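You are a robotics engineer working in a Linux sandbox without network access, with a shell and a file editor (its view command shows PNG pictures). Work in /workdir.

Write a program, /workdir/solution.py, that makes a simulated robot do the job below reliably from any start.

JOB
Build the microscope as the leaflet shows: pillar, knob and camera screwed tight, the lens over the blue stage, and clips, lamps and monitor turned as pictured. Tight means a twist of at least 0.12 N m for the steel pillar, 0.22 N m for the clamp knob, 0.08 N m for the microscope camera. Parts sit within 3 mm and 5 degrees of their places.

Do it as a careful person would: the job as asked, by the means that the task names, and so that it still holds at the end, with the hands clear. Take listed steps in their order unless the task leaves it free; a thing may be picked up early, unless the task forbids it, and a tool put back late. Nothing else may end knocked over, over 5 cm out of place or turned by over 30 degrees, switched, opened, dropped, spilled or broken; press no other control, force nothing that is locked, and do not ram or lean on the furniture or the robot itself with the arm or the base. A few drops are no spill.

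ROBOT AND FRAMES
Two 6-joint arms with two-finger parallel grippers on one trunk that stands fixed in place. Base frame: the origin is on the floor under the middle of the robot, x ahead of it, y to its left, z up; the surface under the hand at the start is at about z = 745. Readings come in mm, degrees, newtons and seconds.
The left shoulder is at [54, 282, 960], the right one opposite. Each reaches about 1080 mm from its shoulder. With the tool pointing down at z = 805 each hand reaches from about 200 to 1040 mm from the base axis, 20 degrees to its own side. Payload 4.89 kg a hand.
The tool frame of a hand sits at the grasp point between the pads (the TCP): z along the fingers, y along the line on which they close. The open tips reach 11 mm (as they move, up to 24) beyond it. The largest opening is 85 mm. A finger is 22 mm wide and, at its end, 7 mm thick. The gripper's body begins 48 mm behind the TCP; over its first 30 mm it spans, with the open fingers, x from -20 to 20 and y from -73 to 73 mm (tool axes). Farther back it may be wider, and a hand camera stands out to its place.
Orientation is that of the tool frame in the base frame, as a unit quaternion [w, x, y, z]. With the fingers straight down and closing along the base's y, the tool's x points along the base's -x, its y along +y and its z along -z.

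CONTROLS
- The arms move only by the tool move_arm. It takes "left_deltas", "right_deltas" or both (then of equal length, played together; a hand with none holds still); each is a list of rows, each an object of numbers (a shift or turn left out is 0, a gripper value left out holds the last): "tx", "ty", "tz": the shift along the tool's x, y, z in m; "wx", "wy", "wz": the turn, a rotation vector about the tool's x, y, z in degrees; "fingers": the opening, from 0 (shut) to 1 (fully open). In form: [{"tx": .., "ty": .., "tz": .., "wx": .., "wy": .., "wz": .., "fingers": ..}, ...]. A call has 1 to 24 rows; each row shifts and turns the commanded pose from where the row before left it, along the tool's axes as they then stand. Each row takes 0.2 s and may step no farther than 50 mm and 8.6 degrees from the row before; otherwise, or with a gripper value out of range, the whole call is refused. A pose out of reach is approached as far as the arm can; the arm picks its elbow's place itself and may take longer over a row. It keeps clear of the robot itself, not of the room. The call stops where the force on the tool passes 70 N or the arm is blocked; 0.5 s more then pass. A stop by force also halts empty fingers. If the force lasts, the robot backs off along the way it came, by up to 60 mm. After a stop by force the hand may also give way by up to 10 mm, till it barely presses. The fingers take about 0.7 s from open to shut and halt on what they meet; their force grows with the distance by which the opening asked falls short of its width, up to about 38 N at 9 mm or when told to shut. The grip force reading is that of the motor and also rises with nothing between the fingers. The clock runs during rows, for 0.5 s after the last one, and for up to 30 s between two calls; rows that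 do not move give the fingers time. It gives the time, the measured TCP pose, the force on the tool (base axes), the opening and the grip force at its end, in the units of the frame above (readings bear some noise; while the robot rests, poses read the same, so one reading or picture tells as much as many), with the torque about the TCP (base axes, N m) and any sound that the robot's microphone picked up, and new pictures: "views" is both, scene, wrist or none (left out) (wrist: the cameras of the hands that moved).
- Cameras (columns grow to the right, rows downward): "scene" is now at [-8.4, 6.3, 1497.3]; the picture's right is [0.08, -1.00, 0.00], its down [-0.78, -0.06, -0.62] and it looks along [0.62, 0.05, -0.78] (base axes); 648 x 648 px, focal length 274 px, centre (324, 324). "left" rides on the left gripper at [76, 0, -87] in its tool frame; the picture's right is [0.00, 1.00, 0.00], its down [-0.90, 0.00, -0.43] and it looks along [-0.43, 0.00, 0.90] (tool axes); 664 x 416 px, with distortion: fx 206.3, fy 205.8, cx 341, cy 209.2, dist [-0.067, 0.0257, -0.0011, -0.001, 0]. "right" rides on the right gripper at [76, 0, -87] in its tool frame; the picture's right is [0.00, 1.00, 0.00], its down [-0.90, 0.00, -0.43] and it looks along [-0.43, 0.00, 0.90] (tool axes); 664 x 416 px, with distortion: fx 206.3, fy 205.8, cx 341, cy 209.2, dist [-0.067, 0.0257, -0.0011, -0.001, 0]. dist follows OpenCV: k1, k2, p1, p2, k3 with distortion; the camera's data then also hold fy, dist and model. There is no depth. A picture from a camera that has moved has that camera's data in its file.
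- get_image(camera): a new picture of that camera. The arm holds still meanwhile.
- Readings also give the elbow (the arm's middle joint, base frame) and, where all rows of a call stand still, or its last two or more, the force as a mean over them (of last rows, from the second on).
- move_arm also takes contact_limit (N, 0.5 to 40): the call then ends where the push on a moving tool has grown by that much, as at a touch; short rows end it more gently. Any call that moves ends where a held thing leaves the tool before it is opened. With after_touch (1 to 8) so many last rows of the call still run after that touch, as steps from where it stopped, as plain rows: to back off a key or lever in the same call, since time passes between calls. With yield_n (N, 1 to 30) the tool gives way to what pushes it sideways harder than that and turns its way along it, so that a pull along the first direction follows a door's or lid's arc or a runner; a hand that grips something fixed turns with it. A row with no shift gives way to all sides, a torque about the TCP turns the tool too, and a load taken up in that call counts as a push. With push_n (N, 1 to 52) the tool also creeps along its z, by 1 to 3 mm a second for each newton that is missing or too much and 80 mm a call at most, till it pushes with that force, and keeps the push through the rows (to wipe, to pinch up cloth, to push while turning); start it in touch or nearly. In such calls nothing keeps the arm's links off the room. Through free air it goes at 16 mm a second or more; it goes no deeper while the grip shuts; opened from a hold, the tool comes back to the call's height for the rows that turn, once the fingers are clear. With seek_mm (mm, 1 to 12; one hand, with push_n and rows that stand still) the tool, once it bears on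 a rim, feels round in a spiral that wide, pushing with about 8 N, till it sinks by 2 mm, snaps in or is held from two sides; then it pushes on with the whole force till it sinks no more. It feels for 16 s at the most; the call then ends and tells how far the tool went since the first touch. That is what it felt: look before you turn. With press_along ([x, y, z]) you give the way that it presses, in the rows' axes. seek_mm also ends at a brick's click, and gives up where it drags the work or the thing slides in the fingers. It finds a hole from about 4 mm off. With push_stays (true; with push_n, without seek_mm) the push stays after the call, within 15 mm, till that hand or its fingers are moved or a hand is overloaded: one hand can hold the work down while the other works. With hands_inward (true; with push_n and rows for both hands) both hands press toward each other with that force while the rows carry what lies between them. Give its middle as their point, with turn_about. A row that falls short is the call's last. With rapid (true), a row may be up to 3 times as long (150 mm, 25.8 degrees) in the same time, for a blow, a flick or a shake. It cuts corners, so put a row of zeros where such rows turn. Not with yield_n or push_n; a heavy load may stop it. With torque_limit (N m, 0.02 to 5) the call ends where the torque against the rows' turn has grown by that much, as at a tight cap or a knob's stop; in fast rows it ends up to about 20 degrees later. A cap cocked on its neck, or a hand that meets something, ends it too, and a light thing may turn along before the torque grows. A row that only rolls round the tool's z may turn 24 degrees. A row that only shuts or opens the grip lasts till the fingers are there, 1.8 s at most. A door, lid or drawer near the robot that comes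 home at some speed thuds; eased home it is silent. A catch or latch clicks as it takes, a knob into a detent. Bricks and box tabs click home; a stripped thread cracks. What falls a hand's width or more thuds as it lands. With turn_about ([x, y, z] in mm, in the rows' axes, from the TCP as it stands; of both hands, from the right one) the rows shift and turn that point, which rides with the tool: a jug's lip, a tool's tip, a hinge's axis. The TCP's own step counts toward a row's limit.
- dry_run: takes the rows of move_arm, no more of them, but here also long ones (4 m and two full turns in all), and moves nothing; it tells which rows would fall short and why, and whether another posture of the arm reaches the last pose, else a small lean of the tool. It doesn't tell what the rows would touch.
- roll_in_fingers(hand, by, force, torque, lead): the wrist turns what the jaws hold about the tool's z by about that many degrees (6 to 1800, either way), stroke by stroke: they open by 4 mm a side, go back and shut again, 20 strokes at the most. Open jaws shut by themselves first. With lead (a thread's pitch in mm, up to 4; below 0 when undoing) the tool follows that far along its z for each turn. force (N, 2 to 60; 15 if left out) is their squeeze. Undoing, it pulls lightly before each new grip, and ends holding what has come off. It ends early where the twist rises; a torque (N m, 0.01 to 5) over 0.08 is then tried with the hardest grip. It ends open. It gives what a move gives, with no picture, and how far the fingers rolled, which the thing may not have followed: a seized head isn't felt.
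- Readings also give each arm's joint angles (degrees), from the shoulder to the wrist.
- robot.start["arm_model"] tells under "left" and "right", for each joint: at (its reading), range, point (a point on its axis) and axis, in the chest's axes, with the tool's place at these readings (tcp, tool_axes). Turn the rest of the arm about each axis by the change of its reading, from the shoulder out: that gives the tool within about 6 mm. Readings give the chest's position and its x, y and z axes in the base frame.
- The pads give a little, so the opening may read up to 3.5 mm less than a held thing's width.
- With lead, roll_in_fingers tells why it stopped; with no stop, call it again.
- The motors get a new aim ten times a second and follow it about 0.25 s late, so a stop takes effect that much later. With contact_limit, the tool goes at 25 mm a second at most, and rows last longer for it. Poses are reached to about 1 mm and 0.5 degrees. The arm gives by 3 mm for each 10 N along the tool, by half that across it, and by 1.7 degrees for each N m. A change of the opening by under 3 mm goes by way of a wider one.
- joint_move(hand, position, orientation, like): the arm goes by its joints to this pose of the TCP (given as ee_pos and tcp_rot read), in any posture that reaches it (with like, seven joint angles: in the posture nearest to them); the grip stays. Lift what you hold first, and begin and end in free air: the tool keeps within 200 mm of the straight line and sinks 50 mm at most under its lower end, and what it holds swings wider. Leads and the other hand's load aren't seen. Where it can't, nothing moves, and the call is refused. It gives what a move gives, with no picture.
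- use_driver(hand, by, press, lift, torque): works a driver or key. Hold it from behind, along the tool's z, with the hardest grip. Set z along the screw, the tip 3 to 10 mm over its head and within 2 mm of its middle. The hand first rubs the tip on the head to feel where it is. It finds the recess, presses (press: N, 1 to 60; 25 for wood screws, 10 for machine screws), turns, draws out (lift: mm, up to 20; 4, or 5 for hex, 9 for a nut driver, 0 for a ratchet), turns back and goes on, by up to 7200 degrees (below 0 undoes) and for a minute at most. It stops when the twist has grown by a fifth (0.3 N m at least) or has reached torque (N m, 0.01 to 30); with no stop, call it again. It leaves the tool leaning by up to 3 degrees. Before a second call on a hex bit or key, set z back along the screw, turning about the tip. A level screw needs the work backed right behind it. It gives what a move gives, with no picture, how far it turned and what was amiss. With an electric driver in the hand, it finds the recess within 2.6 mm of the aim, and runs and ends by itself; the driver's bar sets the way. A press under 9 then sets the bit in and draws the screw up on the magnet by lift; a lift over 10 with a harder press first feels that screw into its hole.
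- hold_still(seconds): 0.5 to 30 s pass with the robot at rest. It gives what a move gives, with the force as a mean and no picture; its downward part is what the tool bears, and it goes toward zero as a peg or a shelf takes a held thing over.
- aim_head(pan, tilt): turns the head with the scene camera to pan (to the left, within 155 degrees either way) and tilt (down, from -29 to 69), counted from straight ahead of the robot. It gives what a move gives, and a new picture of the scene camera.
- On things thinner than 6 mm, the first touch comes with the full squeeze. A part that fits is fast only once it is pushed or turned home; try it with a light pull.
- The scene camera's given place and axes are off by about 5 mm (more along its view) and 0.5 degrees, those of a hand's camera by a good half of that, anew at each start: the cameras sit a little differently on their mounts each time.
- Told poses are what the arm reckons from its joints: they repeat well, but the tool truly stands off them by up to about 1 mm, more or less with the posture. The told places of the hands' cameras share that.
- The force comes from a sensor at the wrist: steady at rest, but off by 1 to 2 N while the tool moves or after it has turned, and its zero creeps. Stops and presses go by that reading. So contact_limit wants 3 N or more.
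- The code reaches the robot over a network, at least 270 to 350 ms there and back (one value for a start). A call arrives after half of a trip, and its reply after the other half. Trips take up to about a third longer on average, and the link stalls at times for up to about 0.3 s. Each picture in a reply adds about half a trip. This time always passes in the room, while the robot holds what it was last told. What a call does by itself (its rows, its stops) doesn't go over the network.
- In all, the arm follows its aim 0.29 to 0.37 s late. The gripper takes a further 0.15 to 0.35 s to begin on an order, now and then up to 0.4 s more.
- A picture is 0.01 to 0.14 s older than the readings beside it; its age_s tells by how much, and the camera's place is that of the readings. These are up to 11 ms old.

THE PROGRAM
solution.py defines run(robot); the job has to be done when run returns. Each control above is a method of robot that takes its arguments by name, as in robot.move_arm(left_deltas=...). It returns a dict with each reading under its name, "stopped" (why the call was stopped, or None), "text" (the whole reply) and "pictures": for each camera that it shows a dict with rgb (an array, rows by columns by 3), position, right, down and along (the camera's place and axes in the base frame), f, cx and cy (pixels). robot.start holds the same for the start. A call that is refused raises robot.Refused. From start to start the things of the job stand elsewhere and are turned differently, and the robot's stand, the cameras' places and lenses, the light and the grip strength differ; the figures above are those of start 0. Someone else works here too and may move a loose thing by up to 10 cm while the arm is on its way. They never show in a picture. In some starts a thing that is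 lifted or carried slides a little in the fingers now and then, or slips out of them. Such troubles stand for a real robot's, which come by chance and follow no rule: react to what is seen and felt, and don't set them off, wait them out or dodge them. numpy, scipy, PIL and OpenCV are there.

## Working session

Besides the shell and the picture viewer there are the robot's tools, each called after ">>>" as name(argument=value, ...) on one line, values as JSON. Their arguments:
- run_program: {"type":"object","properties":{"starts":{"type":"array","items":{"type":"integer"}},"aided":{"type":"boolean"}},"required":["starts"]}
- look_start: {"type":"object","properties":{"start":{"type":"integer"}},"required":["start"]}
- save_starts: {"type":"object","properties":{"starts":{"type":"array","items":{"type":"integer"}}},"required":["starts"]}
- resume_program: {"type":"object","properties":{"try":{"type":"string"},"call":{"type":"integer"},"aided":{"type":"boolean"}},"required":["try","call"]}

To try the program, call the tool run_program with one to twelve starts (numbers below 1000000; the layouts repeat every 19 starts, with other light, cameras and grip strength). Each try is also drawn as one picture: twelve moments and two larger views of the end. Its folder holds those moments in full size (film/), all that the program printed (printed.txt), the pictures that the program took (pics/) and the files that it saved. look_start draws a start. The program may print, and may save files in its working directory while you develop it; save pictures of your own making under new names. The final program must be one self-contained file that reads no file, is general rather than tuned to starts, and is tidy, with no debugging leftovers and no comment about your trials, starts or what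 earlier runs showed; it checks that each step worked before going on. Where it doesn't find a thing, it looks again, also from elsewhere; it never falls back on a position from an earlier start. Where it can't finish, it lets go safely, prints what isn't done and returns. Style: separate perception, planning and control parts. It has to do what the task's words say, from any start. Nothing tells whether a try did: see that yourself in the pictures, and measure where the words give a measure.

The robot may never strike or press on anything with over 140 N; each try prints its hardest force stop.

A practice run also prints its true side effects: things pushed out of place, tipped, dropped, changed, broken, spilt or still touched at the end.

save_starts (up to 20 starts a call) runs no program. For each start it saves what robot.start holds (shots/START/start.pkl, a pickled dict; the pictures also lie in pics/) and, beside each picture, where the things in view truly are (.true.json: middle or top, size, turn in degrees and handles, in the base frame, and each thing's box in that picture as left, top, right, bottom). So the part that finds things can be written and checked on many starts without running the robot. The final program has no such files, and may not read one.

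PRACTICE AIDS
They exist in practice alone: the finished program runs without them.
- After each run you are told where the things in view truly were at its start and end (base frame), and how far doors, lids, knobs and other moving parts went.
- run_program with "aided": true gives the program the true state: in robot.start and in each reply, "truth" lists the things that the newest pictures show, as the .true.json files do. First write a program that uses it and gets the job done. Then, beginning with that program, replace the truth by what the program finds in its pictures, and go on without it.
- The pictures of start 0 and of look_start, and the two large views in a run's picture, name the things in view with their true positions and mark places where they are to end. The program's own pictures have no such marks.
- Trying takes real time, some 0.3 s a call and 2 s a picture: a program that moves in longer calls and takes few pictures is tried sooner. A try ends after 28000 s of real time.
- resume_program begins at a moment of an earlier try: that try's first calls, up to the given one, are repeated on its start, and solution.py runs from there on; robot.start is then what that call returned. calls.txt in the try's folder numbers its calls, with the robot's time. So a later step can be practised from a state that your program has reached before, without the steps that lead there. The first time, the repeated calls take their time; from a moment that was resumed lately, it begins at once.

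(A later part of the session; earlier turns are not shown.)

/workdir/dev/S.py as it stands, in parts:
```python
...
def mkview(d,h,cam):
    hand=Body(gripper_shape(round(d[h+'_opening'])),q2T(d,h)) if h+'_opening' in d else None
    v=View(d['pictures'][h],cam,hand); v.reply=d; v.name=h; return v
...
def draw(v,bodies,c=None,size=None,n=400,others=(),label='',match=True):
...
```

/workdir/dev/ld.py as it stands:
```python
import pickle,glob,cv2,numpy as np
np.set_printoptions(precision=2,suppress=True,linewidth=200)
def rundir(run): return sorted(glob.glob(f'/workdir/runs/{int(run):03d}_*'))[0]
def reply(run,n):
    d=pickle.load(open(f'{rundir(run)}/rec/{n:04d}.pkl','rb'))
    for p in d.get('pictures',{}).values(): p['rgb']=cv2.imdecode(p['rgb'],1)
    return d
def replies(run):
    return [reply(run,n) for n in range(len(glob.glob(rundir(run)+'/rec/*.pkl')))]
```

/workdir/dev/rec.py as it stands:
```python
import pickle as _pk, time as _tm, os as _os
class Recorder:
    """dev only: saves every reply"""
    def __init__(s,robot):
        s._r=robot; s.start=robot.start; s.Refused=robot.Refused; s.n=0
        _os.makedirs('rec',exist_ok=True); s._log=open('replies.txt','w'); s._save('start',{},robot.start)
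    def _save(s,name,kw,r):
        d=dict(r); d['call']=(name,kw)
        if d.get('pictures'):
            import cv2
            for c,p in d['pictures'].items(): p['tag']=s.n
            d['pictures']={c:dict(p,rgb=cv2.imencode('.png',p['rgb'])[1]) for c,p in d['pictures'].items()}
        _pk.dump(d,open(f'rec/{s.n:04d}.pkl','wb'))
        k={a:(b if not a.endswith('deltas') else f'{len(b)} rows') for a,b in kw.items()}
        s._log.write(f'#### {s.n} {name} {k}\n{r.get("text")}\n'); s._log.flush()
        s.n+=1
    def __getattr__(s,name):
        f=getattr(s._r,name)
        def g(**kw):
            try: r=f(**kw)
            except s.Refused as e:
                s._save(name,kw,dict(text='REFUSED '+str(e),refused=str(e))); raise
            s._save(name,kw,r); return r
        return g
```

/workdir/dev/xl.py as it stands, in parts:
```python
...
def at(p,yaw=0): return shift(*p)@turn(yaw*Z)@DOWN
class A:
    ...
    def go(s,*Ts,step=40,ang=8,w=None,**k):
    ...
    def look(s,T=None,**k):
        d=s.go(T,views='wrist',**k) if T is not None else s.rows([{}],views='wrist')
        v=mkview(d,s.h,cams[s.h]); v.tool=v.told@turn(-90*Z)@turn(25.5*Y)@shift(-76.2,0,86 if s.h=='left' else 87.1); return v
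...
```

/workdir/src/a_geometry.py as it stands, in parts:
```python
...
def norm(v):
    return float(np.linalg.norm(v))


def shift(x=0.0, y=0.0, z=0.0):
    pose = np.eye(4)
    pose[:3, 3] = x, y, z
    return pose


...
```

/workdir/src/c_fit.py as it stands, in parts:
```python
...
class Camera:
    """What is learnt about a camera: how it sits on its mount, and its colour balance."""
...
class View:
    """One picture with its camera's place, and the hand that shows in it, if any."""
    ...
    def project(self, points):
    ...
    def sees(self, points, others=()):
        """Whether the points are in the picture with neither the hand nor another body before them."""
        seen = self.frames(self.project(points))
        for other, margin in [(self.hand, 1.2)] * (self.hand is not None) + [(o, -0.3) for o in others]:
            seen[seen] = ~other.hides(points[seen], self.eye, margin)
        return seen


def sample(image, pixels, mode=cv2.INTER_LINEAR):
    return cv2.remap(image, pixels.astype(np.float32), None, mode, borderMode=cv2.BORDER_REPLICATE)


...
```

View /tmp/a.png

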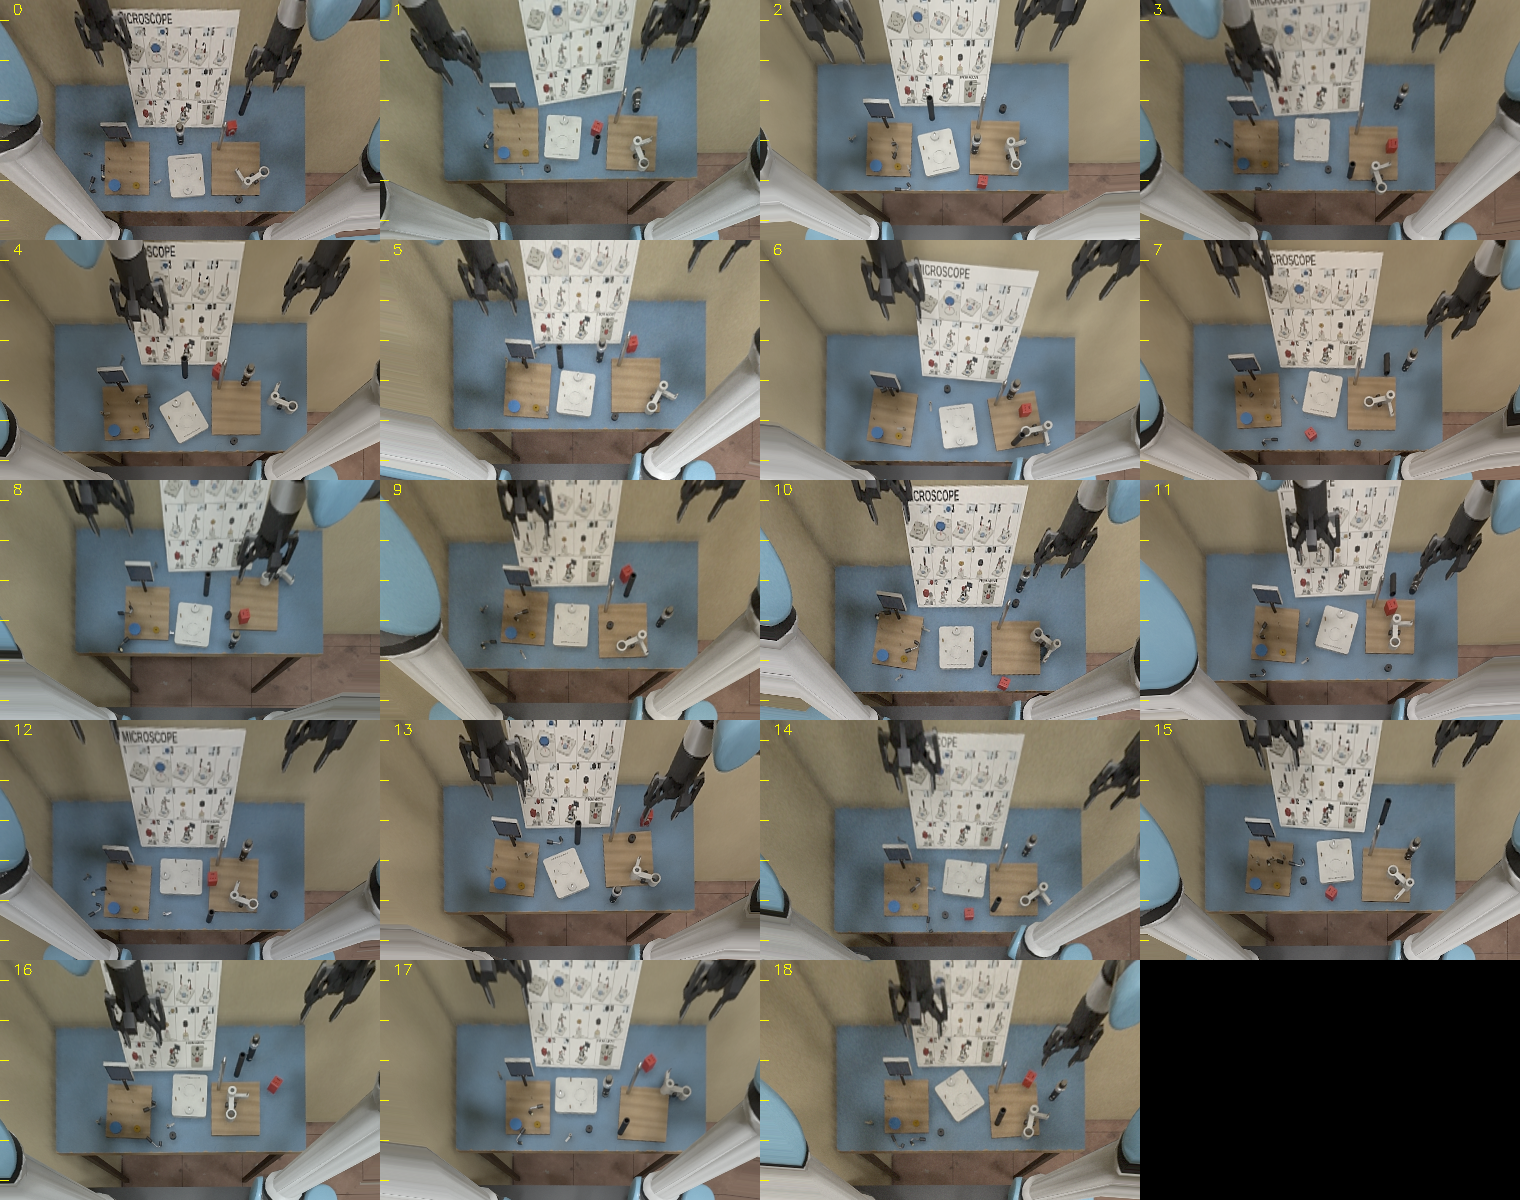

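```bash
cd /workdir && cat > dev/tb.py <<'EOF'
from S import *
def table(v):
    xs=np.arange(100,1300,5.);ys=np.arange(-950,950,5.)
    P=np.stack([*np.meshgrid(xs,ys,indexing='ij'),np.full((len(xs),len(ys)),745.)],-1)
    im=sample(v.rgb,v.project(P)).astype(float)+4
    blue=(im[...,2]/im[...,0]>1.2)
    blue=ndimage.binary_opening(blue,iterations=2); lab,n=ndimage.label(blue); sz=np.bincount(lab.ravel()); sz[0]=0
    pts=P[lab==sz.argmax()]; return np.percentile(pts[:,0],[0.3,99.7]),np.percentile(pts[:,1],[.3,99.7])
if __name__=='__main__':
    for s in range(19):
        d=pickle.load(open(f'/workdir/shots/{s}/start.pkl','rb')); print(s,table(View(d['pictures']['scene'],Camera())),d['left_ee_pos'],d['right_ee_pos'],d['left_tcp_rot'],d['head pan, tilt'],d['chest position'])
EOF
python3 dev/tb.py
```

```text
0 (array([250., 865.]), array([-565.,  665.])) [677.5, 260.0, 992.5] [591.4, -242.0, 990.5] [0.0, 0.0, 1.0, 0.0] [4.6, 51.5] [-0.1, -0.2, 959.9]
1 (array([ 410., 1050.]), array([-625.,  630.])) [549.7, 320.4, 1033.8] [600.8, -270.3, 1040.6] [-0.001, -0.001, 1.0, -0.001] [0.0, 53.6] [-0.0, 0.0, 960.1]
2 (array([355., 975.]), array([-130.,  660.])) [601.6, 319.3, 1049.7] [570.8, -216.7, 1094.4] [0.0, -0.001, 1.0, 0.0] [3.6, 59.5] [0.2, 0.1, 959.9]
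3 (array([355., 970.]), array([-195.,  725.])) [583.0, 228.3, 986.6] [696.8, -320.9, 1007.4] [0.0, -0.002, 1.0, -0.002] [7.7, 54.6] [-0.2, -0.2, 960.0]
4 (array([250., 875.]), array([-575.,  670.])) [544.4, 133.8, 1023.5] [621.4, -353.0, 1006.9] [0.0, -0.001, 1.0, 0.0] [-3.3, 56.5] [-0.0, -0.1, 960.0]
5 (array([360., 990.]), array([-670.,  580.])) [609.8, 223.1, 1002.8] [668.3, -402.3, 1059.4] [0.0, 0.0, 1.0, 0.0] [-11.1, 58.6] [0.0, -0.0, 960.1]
6 (array([125., 820.]), array([-615.,  615.])) [541.6, 144.3, 1055.5] [561.5, -369.4, 1091.9] [0.0, -0.001, 1.0, 0.0] [-5.9, 63.5] [-0.1, 0.1, 960.1]
7 (array([260., 865.]), array([-550.,  675.])) [591.5, 217.3, 1076.7] [551.3, -377.1, 1005.3] [0.0, 0.0, 1.0, 0.0] [6.6, 51.4] [0.1, -0.1, 960.0]
8 (array([ 440., 1050.]), array([-655.,  570.])) [588.6, 211.4, 1092.8] [519.6, -210.2, 1040.8] [0.0, 0.0, 1.0, 0.0] [-1.2, 49.0] [0.1, -0.0, 959.9]
9 (array([365., 980.]), array([-630.,  405.])) [639.9, 129.8, 1028.4] [653.9, -363.2, 1056.3] [0.0, 0.0, 1.0, 0.0] [-0.7, 52.3] [-0.1, 0.0, 960.2]
10 (array([250., 865.]), array([-245.,  570.])) [653.2, 169.0, 1056.3] [547.2, -331.3, 1002.9] [0.001, -0.001, 1.0, 0.0] [-7.2, 59.5] [0.0, -0.2, 960.0]
11 (array([310., 925.]), array([-630.,  615.])) [557.5, 53.2, 1033.3] [555.8, -347.9, 986.8] [0.0, 0.0, 1.0, 0.0] [3.2, 52.2] [-0.1, -0.0, 960.0]
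12 (array([260., 885.]), array([-565.,  685.])) [650.4, 246.1, 1093.7] [602.6, -315.1, 1075.9] [0.0, -0.001, 1.0, 0.0] [4.4, 50.3] [-0.0, 0.2, 960.1]
13 (array([350., 960.]), array([-610.,  625.])) [532.2, 176.8, 1071.2] [548.1, -304.4, 1000.7] [0.0, -0.001, 1.0, 0.0] [-1.4, 54.0] [0.0, 0.2, 960.0]
14 (array([140., 855.]), array([-645.,  575.])) [554.3, 86.3, 1076.9] [591.0, -517.0, 1005.1] [0.0, -0.001, 1.0, 0.0] [-8.7, 52.9] [-0.0, 0.0, 960.1]
15 (array([355., 970.]), array([-615.,  620.])) [610.0, 140.5, 1080.2] [650.5, -360.1, 1058.1] [0.0, 0.0, 1.0, 0.0] [-2.6, 50.1] [-0.1, -0.1, 959.9]
16 (array([345., 965.]), array([-570.,  665.])) [542.7, 138.9, 1046.9] [644.5, -405.1, 1026.9] [0.0, 0.001, 1.0, 0.0] [1.0, 54.5] [-0.1, 0.0, 960.0]
17 (array([355., 970.]), array([-670.,  565.])) [594.7, 166.0, 1094.9] [632.4, -391.3, 1042.3] [0.0, 0.001, 1.0, 0.0] [-7.2, 50.9] [-0.1, -0.3, 959.9]
18 (array([355., 960.]), array([-415.,  560.])) [554.8, 79.4, 1062.4] [536.0, -368.7, 994.3] [0.0, 0.0, 1.0, 0.0] [-4.2, 46.3] [-0.1, -0.1, 959.8]
```

```bash
cd /workdir && cat > dev/tb.py <<'EOF'
from S import *
def table(v):
    xs=np.arange(0,1300,5.);ys=np.arange(-950,950,5.)
    P=np.stack([*np.meshgrid(xs,ys,indexing='ij'),np.full((len(xs),len(ys)),745.)],-1)
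    im=sample(v.rgb,v.project(P)).astype(float)+4
    blue=(im[...,2]/im[...,0]>1.15).astype(np.float32)
    sc=2*cv2.boxFilter(blue,-1,(251,125),normalize=False)-cv2.boxFilter(blue,-1,(263,137),normalize=False)
    return P.reshape(-1,3)[sc.argmax()]
if __name__=='__main__':
    for s in range(19):
        d=pickle.load(open(f'/workdir/shots/{s}/start.pkl','rb')); print(s,table(View(d['pictures']['scene'],Camera())),end='; ')
EOF
python3 dev/tb.py; cat > solution.py <<'EOF'
import sys; sys.path.insert(0,'/workdir/dev')
from xl import *
from tb import table
import time
def run(robot):
    t0=time.time(); robot=Recorder(robot); L=A(robot,'left'); R=A(robot,'right')
    base=[t for t in robot.start['truth'] if t['name']=='microscope base'][0]['centre']
    c=table(View(robot.start['pictures']['scene'],Camera()))
    L.go(at([*L.aim[:2,3],1040]),at([450,450,1040])); R.go(at([*R.aim[:2,3],1040]),at([450,-450,1040]),views='scene')
    for H,s in ((L,1),(R,-1)):
        for x,y in [(-150,400),(75,400),(75,130),(-150,130)]: H.look(at([c[0]+x,c[1]+s*y,950]))
        for yaw in (-100,0,100):
            H.look(at([base[0],base[1],930],yaw)@shift(x=10))
        H.go(at([450,s*450,1040]))
EOF
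```

```text
0 [560.  45. 745.]; 1 [720.   0. 745.]; 2 [665.  40. 745.]; 3 [665. 105. 745.]; 4 [560.  50. 745.]; 5 [675. -45. 745.]; 6 [510.  -5. 745.]; 7 [565.  55. 745.]; 8 [745. -35. 745.]; 9 [680. 920. 745.]; 10 [560. -50. 745.]; 11 [615. 945. 745.]; 12 [570.  60. 745.]; 13 [660.   5. 745.]; 14 [550. -50. 745.]; 15 [665.   0. 745.]; 16 [655.  45. 745.]; 17 [665. -55. 745.]; 18 [665. -60. 745.]; 
```

>>> run_program(starts=[19,29,30,31,32,33,34,35,36,37], aided=true)

```text
start 19: the program ran to its end; ended at 61 s after 18 calls; force stops 0; side effects: none; picture: runs/012_start19/film.png
truly, at the start (base frame, mm): microscope base middle [422.0, 20.0, 764.0], turned 95.0 degrees; stage plate middle [370.0, 370.0, 766.0], turned -90.0 degrees; stage clip middle [394.0, 164.0, 754.0], turned -58.0 degrees; spot lamp middle [375.0, 480.0, 753.0], turned -110.0 degrees; stage clip middle [531.0, 511.0, 754.0], turned 78.0 degrees; spot lamp middle [434.0, 430.0, 762.0], turned -109.0 degrees; spacer sleeve middle [749.0, -257.0, 790.0], turned 70.0 degrees; focus arm middle [432.0, -298.0, 775.0], turned 33.0 degrees; brass washer middle [370.0, 265.0, 764.0], turned -90.0 degrees; zoom lens middle [601.0, 50.0, 791.0], turned 62.0 degrees; small monitor middle [572.0, 325.0, 814.0], turned -90.0 degrees; steel pillar middle [560.0, -140.0, 828.0], turned -90.0 degrees; clamp knob middle [306.0, -240.0, 754.0], turned 84.0 degrees; microscope camera middle [647.0, -199.0, 767.0], turned 100.0 degrees; parts board middle [462.0, -225.0, 756.0], turned -90.0 degrees; microscope leaflet middle [769.0, 50.0, 878.0], turned -90.0 degrees
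truly, at the end (base frame, mm): microscope base middle [422.0, 20.0, 764.0], turned 95.0 degrees; stage plate middle [370.0, 370.0, 766.0], turned -90.0 degrees; stage clip middle [394.0, 164.0, 754.0], turned -58.0 degrees; spot lamp middle [375.0, 480.0, 753.0], turned -110.0 degrees; stage clip middle [531.0, 511.0, 754.0], turned 78.0 degrees; spot lamp middle [434.0, 430.0, 762.0], turned -109.0 degrees; spacer sleeve middle [749.0, -257.0, 790.0], turned 70.0 degrees; focus arm middle [432.0, -298.0, 775.0], turned 33.0 degrees; brass washer middle [370.0, 265.0, 764.0], turned -90.0 degrees; zoom lens middle [601.0, 50.0, 791.0], turned 62.0 degrees; small monitor middle [572.0, 325.0, 814.0], turned -90.0 degrees; steel pillar middle [560.0, -140.0, 828.0], turned -90.0 degrees; clamp knob middle [306.0, -240.0, 754.0], turned 84.0 degrees; microscope camera middle [647.0, -199.0, 767.0], turned 100.0 degrees; peg board middle [463.0, 315.0, 759.0], turned -90.0 degrees; parts board middle [462.0, -225.0, 756.0], turned -90.0 degrees

start 29: the program ran to its end; ended at 59 s after 18 calls; force stops 0; side effects: none; picture: runs/012_start29/film.png
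truly, at the start (base frame, mm): microscope base middle [461.0, -31.0, 764.0], turned -90.0 degrees; stage plate middle [421.0, 330.0, 766.0], turned -99.0 degrees; stage clip middle [318.0, 256.0, 754.0], turned 122.0 degrees; spot lamp middle [466.0, 188.0, 763.0], turned 19.0 degrees; stage clip middle [556.0, 121.0, 756.0], turned -94.0 degrees; spot lamp middle [621.0, 333.0, 764.0], turned 171.0 degrees; spacer sleeve middle [387.0, -154.0, 790.0], turned -149.0 degrees; focus arm middle [462.0, -444.0, 775.0], turned 149.0 degrees; brass washer middle [405.0, 226.0, 764.0], turned -99.0 degrees; zoom lens middle [759.0, -346.0, 791.0], turned -33.0 degrees; small monitor middle [614.0, 254.0, 814.0], turned -99.0 degrees; steel pillar middle [560.0, -240.0, 828.0], turned -90.0 degrees; clamp knob middle [680.0, -323.0, 754.0], turned 104.0 degrees; microscope camera middle [277.0, -257.0, 768.0], turned -113.0 degrees; peg board middle [504.0, 261.0, 759.0], turned -99.0 degrees; microscope leaflet middle [769.0, -50.0, 878.0], turned -90.0 degrees
truly, at the end (base frame, mm): microscope base middle [461.0, -31.0, 764.0], turned -90.0 degrees; stage plate middle [421.0, 330.0, 766.0], turned -99.0 degrees; stage clip middle [318.0, 256.0, 754.0], turned 122.0 degrees; spot lamp middle [466.0, 188.0, 763.0], turned 19.0 degrees; stage clip middle [556.0, 121.0, 756.0], turned -94.0 degrees; spot lamp middle [621.0, 333.0, 764.0], turned 171.0 degrees; spacer sleeve middle [387.0, -154.0, 790.0], turned -149.0 degrees; focus arm middle [462.0, -444.0, 775.0], turned 149.0 degrees; brass washer middle [405.0, 226.0, 764.0], turned -99.0 degrees; zoom lens middle [759.0, -346.0, 791.0], turned -33.0 degrees; small monitor middle [614.0, 254.0, 814.0], turned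 -99.0 degrees; steel pillar middle [560.0, -240.0, 828.0], turned -90.0 degrees; clamp knob middle [680.0, -323.0, 754.0], turned 104.0 degrees; microscope camera middle [277.0, -257.0, 768.0], turned -113.0 degrees; parts board middle [463.0, -325.0, 756.0], turned -90.0 degrees; peg board middle [504.0, 261.0, 759.0], turned -99.0 degrees

start 30: the program ran to its end; ended at 62 s after 18 calls; force stops 0; side effects: none; picture: runs/012_start30/film.png
truly, at the start (base frame, mm): microscope base middle [540.0, -24.0, 764.0], turned -106.0 degrees; stage plate middle [440.0, 345.0, 766.0], turned -95.0 degrees; stage clip middle [585.0, 118.0, 754.0], turned -19.0 degrees; spot lamp middle [334.0, 366.0, 753.0], turned -2.0 degrees; stage clip middle [392.0, 133.0, 754.0], turned 122.0 degrees; spot lamp middle [534.0, 332.0, 763.0], turned -123.0 degrees; spacer sleeve middle [761.0, -301.0, 759.0], turned -91.0 degrees; focus arm middle [515.0, -333.0, 775.0], turned -91.0 degrees; brass washer middle [430.0, 240.0, 764.0], turned -95.0 degrees; zoom lens middle [764.0, -412.0, 766.0], turned -111.0 degrees; small monitor middle [637.0, 281.0, 814.0], turned -95.0 degrees; steel pillar middle [660.0, -206.0, 828.0], turned -91.0 degrees; clamp knob middle [353.0, -276.0, 754.0], turned 58.0 degrees; microscope camera middle [630.0, -280.0, 778.0], turned -161.0 degrees; parts board middle [560.0, -289.0, 756.0], turned -91.0 degrees; microscope leaflet middle [817.0, -25.0, 878.0], turned -88.0 degrees
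truly, at the end (base frame, mm): microscope base middle [540.0, -24.0, 764.0], turned -106.0 degrees; stage plate middle [440.0, 345.0, 766.0], turned -95.0 degrees; stage clip middle [585.0, 118.0, 754.0], turned -19.0 degrees; spot lamp middle [334.0, 366.0, 753.0], turned -2.0 degrees; stage clip middle [392.0, 133.0, 754.0], turned 122.0 degrees; spot lamp middle [534.0, 332.0, 763.0], turned -123.0 degrees; spacer sleeve middle [761.0, -301.0, 759.0], turned -91.0 degrees; focus arm middle [515.0, -333.0, 775.0], turned -91.0 degrees; brass washer middle [430.0, 240.0, 764.0], turned -95.0 degrees; zoom lens middle [764.0, -412.0, 766.0], turned -111.0 degrees; small monitor middle [637.0, 281.0, 814.0], turned -95.0 degrees; steel pillar middle [660.0, -206.0, 828.0], turned -91.0 degrees; clamp knob middle [353.0, -276.0, 754.0], turned 58.0 degrees; microscope camera middle [630.0, -280.0, 778.0], turned -161.0 degrees; peg board middle [527.0, 281.0, 759.0], turned -95.0 degrees; parts board middle [560.0, -289.0, 756.0], turned -91.0 degrees

start 31: the program ran to its end; ended at 60 s after 18 calls; force stops 0; side effects: none; picture: runs/012_start31/film.png
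truly, at the start (base frame, mm): microscope base middle [503.0, 40.0, 764.0], turned -1.0 degrees; stage plate middle [347.0, 365.0, 766.0], turned -94.0 degrees; stage clip middle [326.0, 109.0, 754.0], turned -72.0 degrees; spot lamp middle [346.0, 466.0, 753.0], turned 32.0 degrees; stage clip middle [502.0, 505.0, 754.0], turned 123.0 degrees; spot lamp middle [431.0, 445.0, 760.0], turned 171.0 degrees; spacer sleeve middle [296.0, -97.0, 790.0], turned -21.0 degrees; focus arm middle [408.0, -270.0, 775.0], turned -19.0 degrees; brass washer middle [340.0, 261.0, 764.0], turned -94.0 degrees; zoom lens middle [599.0, -260.0, 801.0], turned 144.0 degrees; small monitor middle [545.0, 308.0, 814.0], turned -94.0 degrees; steel pillar middle [569.0, -137.0, 828.0], turned -92.0 degrees; clamp knob middle [420.0, -419.0, 754.0], turned -141.0 degrees; microscope camera middle [479.0, -108.0, 778.0], turned -86.0 degrees; peg board middle [435.0, 305.0, 759.0], turned -94.0 degrees; parts board middle [469.0, -219.0, 756.0], turned -92.0 degrees
truly, at the end (base frame, mm): microscope base middle [503.0, 40.0, 764.0], turned -1.0 degrees; stage plate middle [347.0, 365.0, 766.0], turned -94.0 degrees; stage clip middle [326.0, 109.0, 754.0], turned -72.0 degrees; spot lamp middle [346.0, 466.0, 753.0], turned 32.0 degrees; stage clip middle [502.0, 505.0, 754.0], turned 123.0 degrees; spot lamp middle [431.0, 445.0, 760.0], turned 171.0 degrees; spacer sleeve middle [296.0, -97.0, 790.0], turned -21.0 degrees; focus arm middle [408.0, -270.0, 775.0], turned -19.0 degrees; brass washer middle [340.0, 261.0, 764.0], turned -94.0 degrees; zoom lens middle [599.0, -260.0, 801.0], turned 144.0 degrees; small monitor middle [545.0, 308.0, 814.0], turned -94.0 degrees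; steel pillar middle [569.0, -137.0, 828.0], turned -92.0 degrees; clamp knob middle [420.0, -419.0, 754.0], turned -141.0 degrees; microscope camera middle [479.0, -108.0, 778.0], turned -86.0 degrees; peg board middle [435.0, 305.0, 759.0], turned -94.0 degrees; parts board middle [469.0, -219.0, 756.0], turned -92.0 degrees

start 32: the program ran to its end; ended at 60 s after 18 calls; force stops 0; side effects: none; picture: runs/012_start32/film.png
truly, at the start (base frame, mm): microscope base middle [531.0, 15.0, 764.0], turned 112.0 degrees; stage plate middle [480.0, 339.0, 766.0], turned -97.0 degrees; stage clip middle [554.0, 391.0, 764.0], turned 54.0 degrees; spot lamp middle [701.0, 68.0, 753.0], turned -9.0 degrees; stage clip middle [625.0, 197.0, 764.0], turned -57.0 degrees; spot lamp middle [733.0, 299.0, 755.0], turned 114.0 degrees; spacer sleeve middle [697.0, -42.0, 790.0], turned -45.0 degrees; focus arm middle [532.0, -377.0, 775.0], turned -16.0 degrees; brass washer middle [468.0, 234.0, 764.0], turned -97.0 degrees; zoom lens middle [406.0, -216.0, 791.0], turned 55.0 degrees; small monitor middle [676.0, 270.0, 814.0], turned -97.0 degrees; steel pillar middle [697.0, -205.0, 828.0], turned -87.0 degrees; clamp knob middle [693.0, -307.0, 764.0], turned 15.0 degrees; microscope camera middle [790.0, -379.0, 767.0], turned 89.0 degrees; parts board middle [604.0, -295.0, 756.0], turned -87.0 degrees; peg board middle [566.0, 273.0, 759.0], turned -97.0 degrees
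truly, at the end (base frame, mm): microscope base middle [531.0, 15.0, 764.0], turned 112.0 degrees; stage plate middle [480.0, 339.0, 766.0], turned -97.0 degrees; stage clip middle [554.0, 391.0, 764.0], turned 54.0 degrees; spot lamp middle [701.0, 68.0, 753.0], turned -9.0 degrees; stage clip middle [625.0, 197.0, 764.0], turned -57.0 degrees; spot lamp middle [733.0, 299.0, 755.0], turned 114.0 degrees; spacer sleeve middle [697.0, -42.0, 790.0], turned -45.0 degrees; focus arm middle [532.0, -377.0, 775.0], turned -16.0 degrees; brass washer middle [468.0, 234.0, 764.0], turned -97.0 degrees; zoom lens middle [406.0, -216.0, 791.0], turned 55.0 degrees; small monitor middle [676.0, 270.0, 814.0], turned -97.0 degrees; steel pillar middle [697.0, -205.0, 828.0], turned -87.0 degrees; clamp knob middle [693.0, -307.0, 764.0], turned 15.0 degrees; microscope camera middle [790.0, -379.0, 767.0], turned 89.0 degrees; peg board middle [566.0, 273.0, 759.0], turned -97.0 degrees; parts board middle [604.0, -295.0, 756.0], turned -87.0 degrees

start 33: the program ran to its end; ended at 58 s after 18 calls; force stops 0; side effects: none; picture: runs/012_start33/film.png
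truly, at the start (base frame, mm): microscope base middle [513.0, -77.0, 764.0], turned 173.0 degrees; stage plate middle [370.0, 270.0, 766.0], turned -90.0 degrees; stage clip middle [466.0, 88.0, 756.0], turned 77.0 degrees; spot lamp middle [281.0, 95.0, 753.0], turned -100.0 degrees; stage clip middle [711.0, 238.0, 754.0], turned -115.0 degrees; spot lamp middle [482.0, 169.0, 763.0], turned 41.0 degrees; spacer sleeve middle [359.0, -221.0, 800.0], turned -59.0 degrees; focus arm middle [395.0, -427.0, 775.0], turned -143.0 degrees; brass washer middle [370.0, 165.0, 764.0], turned -90.0 degrees; zoom lens middle [648.0, -385.0, 791.0], turned 28.0 degrees; small monitor middle [572.0, 225.0, 814.0], turned -90.0 degrees; steel pillar middle [560.0, -240.0, 828.0], turned -90.0 degrees; clamp knob middle [331.0, 19.0, 754.0], turned 62.0 degrees; microscope camera middle [328.0, -97.0, 768.0], turned -86.0 degrees; parts board middle [463.0, -325.0, 756.0], turned -90.0 degrees; microscope leaflet middle [770.0, -49.0, 878.0], turned -90.0 degrees
truly, at the end (base frame, mm): microscope base middle [513.0, -77.0, 764.0], turned 173.0 degrees; stage plate middle [370.0, 270.0, 766.0], turned -90.0 degrees; stage clip middle [466.0, 88.0, 756.0], turned 77.0 degrees; spot lamp middle [281.0, 95.0, 753.0], turned -100.0 degrees; stage clip middle [711.0, 238.0, 754.0], turned -115.0 degrees; spot lamp middle [482.0, 169.0, 763.0], turned 41.0 degrees; spacer sleeve middle [359.0, -221.0, 800.0], turned -59.0 degrees; focus arm middle [395.0, -427.0, 775.0], turned -143.0 degrees; brass washer middle [370.0, 165.0, 764.0], turned -90.0 degrees; zoom lens middle [648.0, -385.0, 791.0], turned 28.0 degrees; small monitor middle [572.0, 225.0, 814.0], turned -90.0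 degrees; steel pillar middle [560.0, -240.0, 828.0], turned -90.0 degrees; clamp knob middle [331.0, 19.0, 754.0], turned 62.0 degrees; microscope camera middle [328.0, -97.0, 768.0], turned -86.0 degrees; parts board middle [463.0, -325.0, 756.0], turned -90.0 degrees; peg board middle [462.0, 215.0, 759.0], turned -90.0 degrees

start 34: the program ran to its end; ended at 62 s after 18 calls; force stops 0; side effects: none; picture: runs/012_start34/film.png
truly, at the start (base frame, mm): microscope base middle [590.0, -25.0, 764.0], turned -85.0 degrees; stage plate middle [475.0, 366.0, 766.0], turned -95.0 degrees; stage clip middle [591.0, 355.0, 764.0], turned 1.0 degrees; spot lamp middle [587.0, 164.0, 760.0], turned -10.0 degrees; stage clip middle [618.0, 233.0, 764.0], turned 31.0 degrees; spot lamp middle [580.0, 275.0, 763.0], turned 161.0 degrees; spacer sleeve middle [795.0, -258.0, 790.0], turned -130.0 degrees; focus arm middle [474.0, -316.0, 775.0], turned 137.0 degrees; brass washer middle [466.0, 261.0, 764.0], turned -95.0 degrees; zoom lens middle [612.0, -383.0, 801.0], turned 18.0 degrees; small monitor middle [672.0, 305.0, 814.0], turned -95.0 degrees; steel pillar middle [626.0, -197.0, 828.0], turned -92.0 degrees; clamp knob middle [495.0, 134.0, 754.0], turned -62.0 degrees; microscope camera middle [423.0, -4.0, 768.0], turned -36.0 degrees; peg board middle [562.0, 304.0, 759.0], turned -95.0 degrees; parts board middle [526.0, -279.0, 756.0], turned -92.0 degrees
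truly, at the end (base frame, mm): microscope base middle [590.0, -25.0, 764.0], turned -85.0 degrees; stage plate middle [475.0, 366.0, 766.0], turned -95.0 degrees; stage clip middle [591.0, 355.0, 764.0], turned 1.0 degrees; spot lamp middle [587.0, 164.0, 760.0], turned -10.0 degrees; stage clip middle [618.0, 233.0, 764.0], turned 31.0 degrees; spot lamp middle [580.0, 275.0, 763.0], turned 161.0 degrees; spacer sleeve middle [795.0, -258.0, 790.0], turned -130.0 degrees; focus arm middle [474.0, -316.0, 775.0], turned 137.0 degrees; brass washer middle [466.0, 261.0, 764.0], turned -95.0 degrees; zoom lens middle [612.0, -383.0, 801.0], turned 18.0 degrees; small monitor middle [672.0, 305.0, 814.0], turned -95.0 degrees; steel pillar middle [626.0, -197.0, 828.0], turned -92.0 degrees; clamp knob middle [495.0, 134.0, 754.0], turned -62.0 degrees; microscope camera middle [423.0, -4.0, 768.0], turned -36.0 degrees; peg board middle [562.0, 304.0, 759.0], turned -95.0 degrees; parts board middle [526.0, -279.0, 756.0], turned -92.0 degrees

start 35: the program ran to its end; ended at 61 s after 18 calls; force stops 0; side effects: none; picture: runs/012_start35/film.png
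truly, at the start (base frame, mm): microscope base middle [623.0, 3.0, 764.0], turned 88.0 degrees; stage plate middle [464.0, 367.0, 766.0], turned -93.0 degrees; stage clip middle [510.0, 454.0, 754.0], turned -26.0 degrees; spot lamp middle [575.0, 202.0, 759.0], turned 31.0 degrees; stage clip middle [482.0, 99.0, 754.0], turned -62.0 degrees; spot lamp middle [401.0, 176.0, 759.0], turned -45.0 degrees; spacer sleeve middle [740.0, -233.0, 790.0], turned 124.0 degrees; focus arm middle [565.0, -227.0, 775.0], turned -91.0 degrees; brass washer middle [459.0, 262.0, 764.0], turned -93.0 degrees; zoom lens middle [820.0, -296.0, 791.0], turned 52.0 degrees; small monitor middle [663.0, 312.0, 814.0], turned -93.0 degrees; steel pillar middle [660.0, -140.0, 828.0], turned -90.0 degrees; clamp knob middle [427.0, 87.0, 754.0], turned -11.0 degrees; microscope camera middle [662.0, -410.0, 768.0], turned -127.0 degrees; parts board middle [563.0, -225.0, 756.0], turned -90.0 degrees; peg board middle [554.0, 307.0, 759.0], turned -93.0 degrees
truly, at the end (base frame, mm): microscope base middle [623.0, 3.0, 764.0], turned 88.0 degrees; stage plate middle [464.0, 367.0, 766.0], turned -93.0 degrees; stage clip middle [510.0, 454.0, 754.0], turned -26.0 degrees; spot lamp middle [575.0, 202.0, 759.0], turned 31.0 degrees; stage clip middle [482.0, 99.0, 754.0], turned -62.0 degrees; spot lamp middle [401.0, 176.0, 759.0], turned -45.0 degrees; spacer sleeve middle [740.0, -233.0, 790.0], turned 124.0 degrees; focus arm middle [565.0, -227.0, 775.0], turned -91.0 degrees; brass washer middle [459.0, 262.0, 764.0], turned -93.0 degrees; zoom lens middle [820.0, -296.0, 791.0], turned 52.0 degrees; small monitor middle [663.0, 312.0, 814.0], turned -93.0 degrees; steel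 pillar middle [660.0, -140.0, 828.0], turned -90.0 degrees; clamp knob middle [427.0, 87.0, 754.0], turned -11.0 degrees; microscope camera middle [662.0, -410.0, 768.0], turned -127.0 degrees; peg board middle [554.0, 307.0, 759.0], turned -93.0 degrees; parts board middle [563.0, -225.0, 756.0], turned -90.0 degrees

start 36: the program ran to its end; ended at 59 s after 18 calls; force stops 0; side effects: none; picture: runs/012_start36/film.png
truly, at the start (base frame, mm): microscope base middle [617.0, -25.0, 764.0], turned -1.0 degrees; stage plate middle [470.0, 270.0, 766.0], turned -90.0 degrees; stage clip middle [725.0, 358.0, 754.0], turned 24.0 degrees; spot lamp middle [411.0, 242.0, 759.0], turned -131.0 degrees; stage clip middle [411.0, 12.0, 754.0], turned 140.0 degrees; spot lamp middle [542.0, 173.0, 763.0], turned -169.0 degrees; spacer sleeve middle [437.0, -245.0, 800.0], turned -60.0 degrees; focus arm middle [667.0, -517.0, 772.0], turned -8.0 degrees; brass washer middle [470.0, 165.0, 764.0], turned -90.0 degrees; zoom lens middle [634.0, -171.0, 791.0], turned 88.0 degrees; small monitor middle [672.0, 225.0, 814.0], turned -90.0 degrees; steel pillar middle [635.0, -282.0, 828.0], turned -94.0 degrees; clamp knob middle [454.0, -90.0, 754.0], turned 74.0 degrees; microscope camera middle [765.0, -378.0, 768.0], turned 37.0 degrees; peg board middle [563.0, 215.0, 759.0], turned -90.0 degrees; parts board middle [533.0, -360.0, 756.0], turned -94.0 degrees
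truly, at the end (base frame, mm): microscope base middle [617.0, -25.0, 764.0], turned -1.0 degrees; stage plate middle [470.0, 270.0, 766.0], turned -90.0 degrees; stage clip middle [725.0, 358.0, 754.0], turned 24.0 degrees; spot lamp middle [411.0, 242.0, 759.0], turned -131.0 degrees; stage clip middle [411.0, 12.0, 754.0], turned 140.0 degrees; spot lamp middle [542.0, 173.0, 763.0], turned -169.0 degrees; spacer sleeve middle [437.0, -245.0, 800.0], turned -60.0 degrees; focus arm middle [667.0, -517.0, 772.0], turned -8.0 degrees; brass washer middle [470.0, 165.0, 764.0], turned -90.0 degrees; zoom lens middle [634.0, -171.0, 791.0], turned 88.0 degrees; small monitor middle [672.0, 225.0, 814.0], turned -90.0 degrees; steel pillar middle [635.0, -282.0, 828.0], turned -94.0 degrees; clamp knob middle [454.0, -90.0, 754.0], turned 74.0 degrees; microscope camera middle [765.0, -378.0, 768.0], turned 37.0 degrees; parts board middle [533.0, -360.0, 756.0], turned -94.0 degrees; peg board middle [563.0, 215.0, 759.0], turned -90.0 degrees

start 37: the program ran to its end; ended at 58 s after 18 calls; force stops 0; side effects: none; picture: runs/012_start37/film.png
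truly, at the start (base frame, mm): microscope base middle [615.0, -43.0, 764.0], turned -56.0 degrees; stage plate middle [477.0, 277.0, 766.0], turned -90.0 degrees; stage clip middle [605.0, 311.0, 764.0], turned -101.0 degrees; spot lamp middle [392.0, 264.0, 753.0], turned -62.0 degrees; stage clip middle [489.0, 411.0, 754.0], turned 79.0 degrees; spot lamp middle [392.0, 168.0, 753.0], turned 176.0 degrees; spacer sleeve middle [481.0, -231.0, 800.0], turned 170.0 degrees; focus arm middle [466.0, -416.0, 775.0], turned -101.0 degrees; brass washer middle [478.0, 172.0, 764.0], turned -90.0 degrees; zoom lens middle [612.0, -509.0, 791.0], turned 105.0 degrees; small monitor middle [680.0, 233.0, 814.0], turned -90.0 degrees; steel pillar middle [641.0, -225.0, 828.0], turned -86.0 degrees; clamp knob middle [436.0, 50.0, 754.0], turned 91.0 degrees; microscope camera middle [676.0, -379.0, 778.0], turned 149.0 degrees; parts board middle [549.0, -316.0, 756.0], turned -86.0 degrees; peg board middle [570.0, 223.0, 759.0], turned -90.0 degrees
truly, at the end (base frame, mm): microscope base middle [615.0, -43.0, 764.0], turned -56.0 degrees; stage plate middle [477.0, 277.0, 766.0], turned -90.0 degrees; stage clip middle [605.0, 311.0, 764.0], turned -101.0 degrees; spot lamp middle [392.0, 264.0, 753.0], turned -62.0 degrees; stage clip middle [489.0, 411.0, 754.0], turned 79.0 degrees; spot lamp middle [392.0, 168.0, 753.0], turned 176.0 degrees; spacer sleeve middle [481.0, -231.0, 800.0], turned 170.0 degrees; focus arm middle [466.0, -416.0, 775.0], turned -101.0 degrees; brass washer middle [478.0, 172.0, 764.0], turned -90.0 degrees; zoom lens middle [612.0, -509.0, 791.0], turned 105.0 degrees; small monitor middle [680.0, 233.0, 814.0], turned -90.0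 degrees; steel pillar middle [641.0, -225.0, 828.0], turned -86.0 degrees; clamp knob middle [436.0, 50.0, 754.0], turned 91.0 degrees; microscope camera middle [676.0, -379.0, 778.0], turned 149.0 degrees; parts board middle [549.0, -316.0, 756.0], turned -86.0 degrees; peg board middle [570.0, 223.0, 759.0], turned -90.0 degrees
```

```bash
cd /workdir && cat > dev/data.py <<'EOF'
from S import *
import glob
def survey(layout):
    d=glob.glob(f'/workdir/runs/01[12]_start{19+layout}')[0]; out=[]
    for f in sorted(glob.glob(d+'/rec/*.pkl')):
        r=pickle.load(open(f,'rb'))
        if r.get('pictures'):
            for p in r['pictures'].values(): p['rgb']=cv2.imdecode(p['rgb'],1)
            out.append(r)
    truth=[]
    for r in out:
        for t in r['truth']:
            if not any(u['name']==t['name'] and norm(np.subtract(u['centre'],t['centre']))<5 for u in truth): truth.append(t)
    return out,truth
EOF
cat > /tmp/o.py <<'EOF'
import sys; sys.path.insert(0,'/workdir/dev')
from data import *
ims=[]
for s in range(19):
    R,T=survey(s); V=[mkview(r,h,Camera()) for r in R[2:] for h in r['pictures']]
    for t in T:
        if 'lamp' in t['name'] and t['tilt']!=90 or t['tilt'] not in (0,) and 'lamp' not in t['name'] and t['name'] not in ('microscope camera','spacer sleeve'):
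            c=np.array(t['centre']); W=[v for v in V if v.sees(c+np.array([[40,0,0],[-40,0,0],[0,40,0],[0,-40,0],[0,0,0.]])).all()]
            v=min(W,key=lambda v:norm(v.eye-c)); ims.append(draw(v,[],c,130,250,label=f"{s} {t['name']} t{t['tilt']}"))
cv2.imwrite('/tmp/a.png',mosaic(ims,6))
EOF
python3 /tmp/o.py
```

```text
(no output)
```

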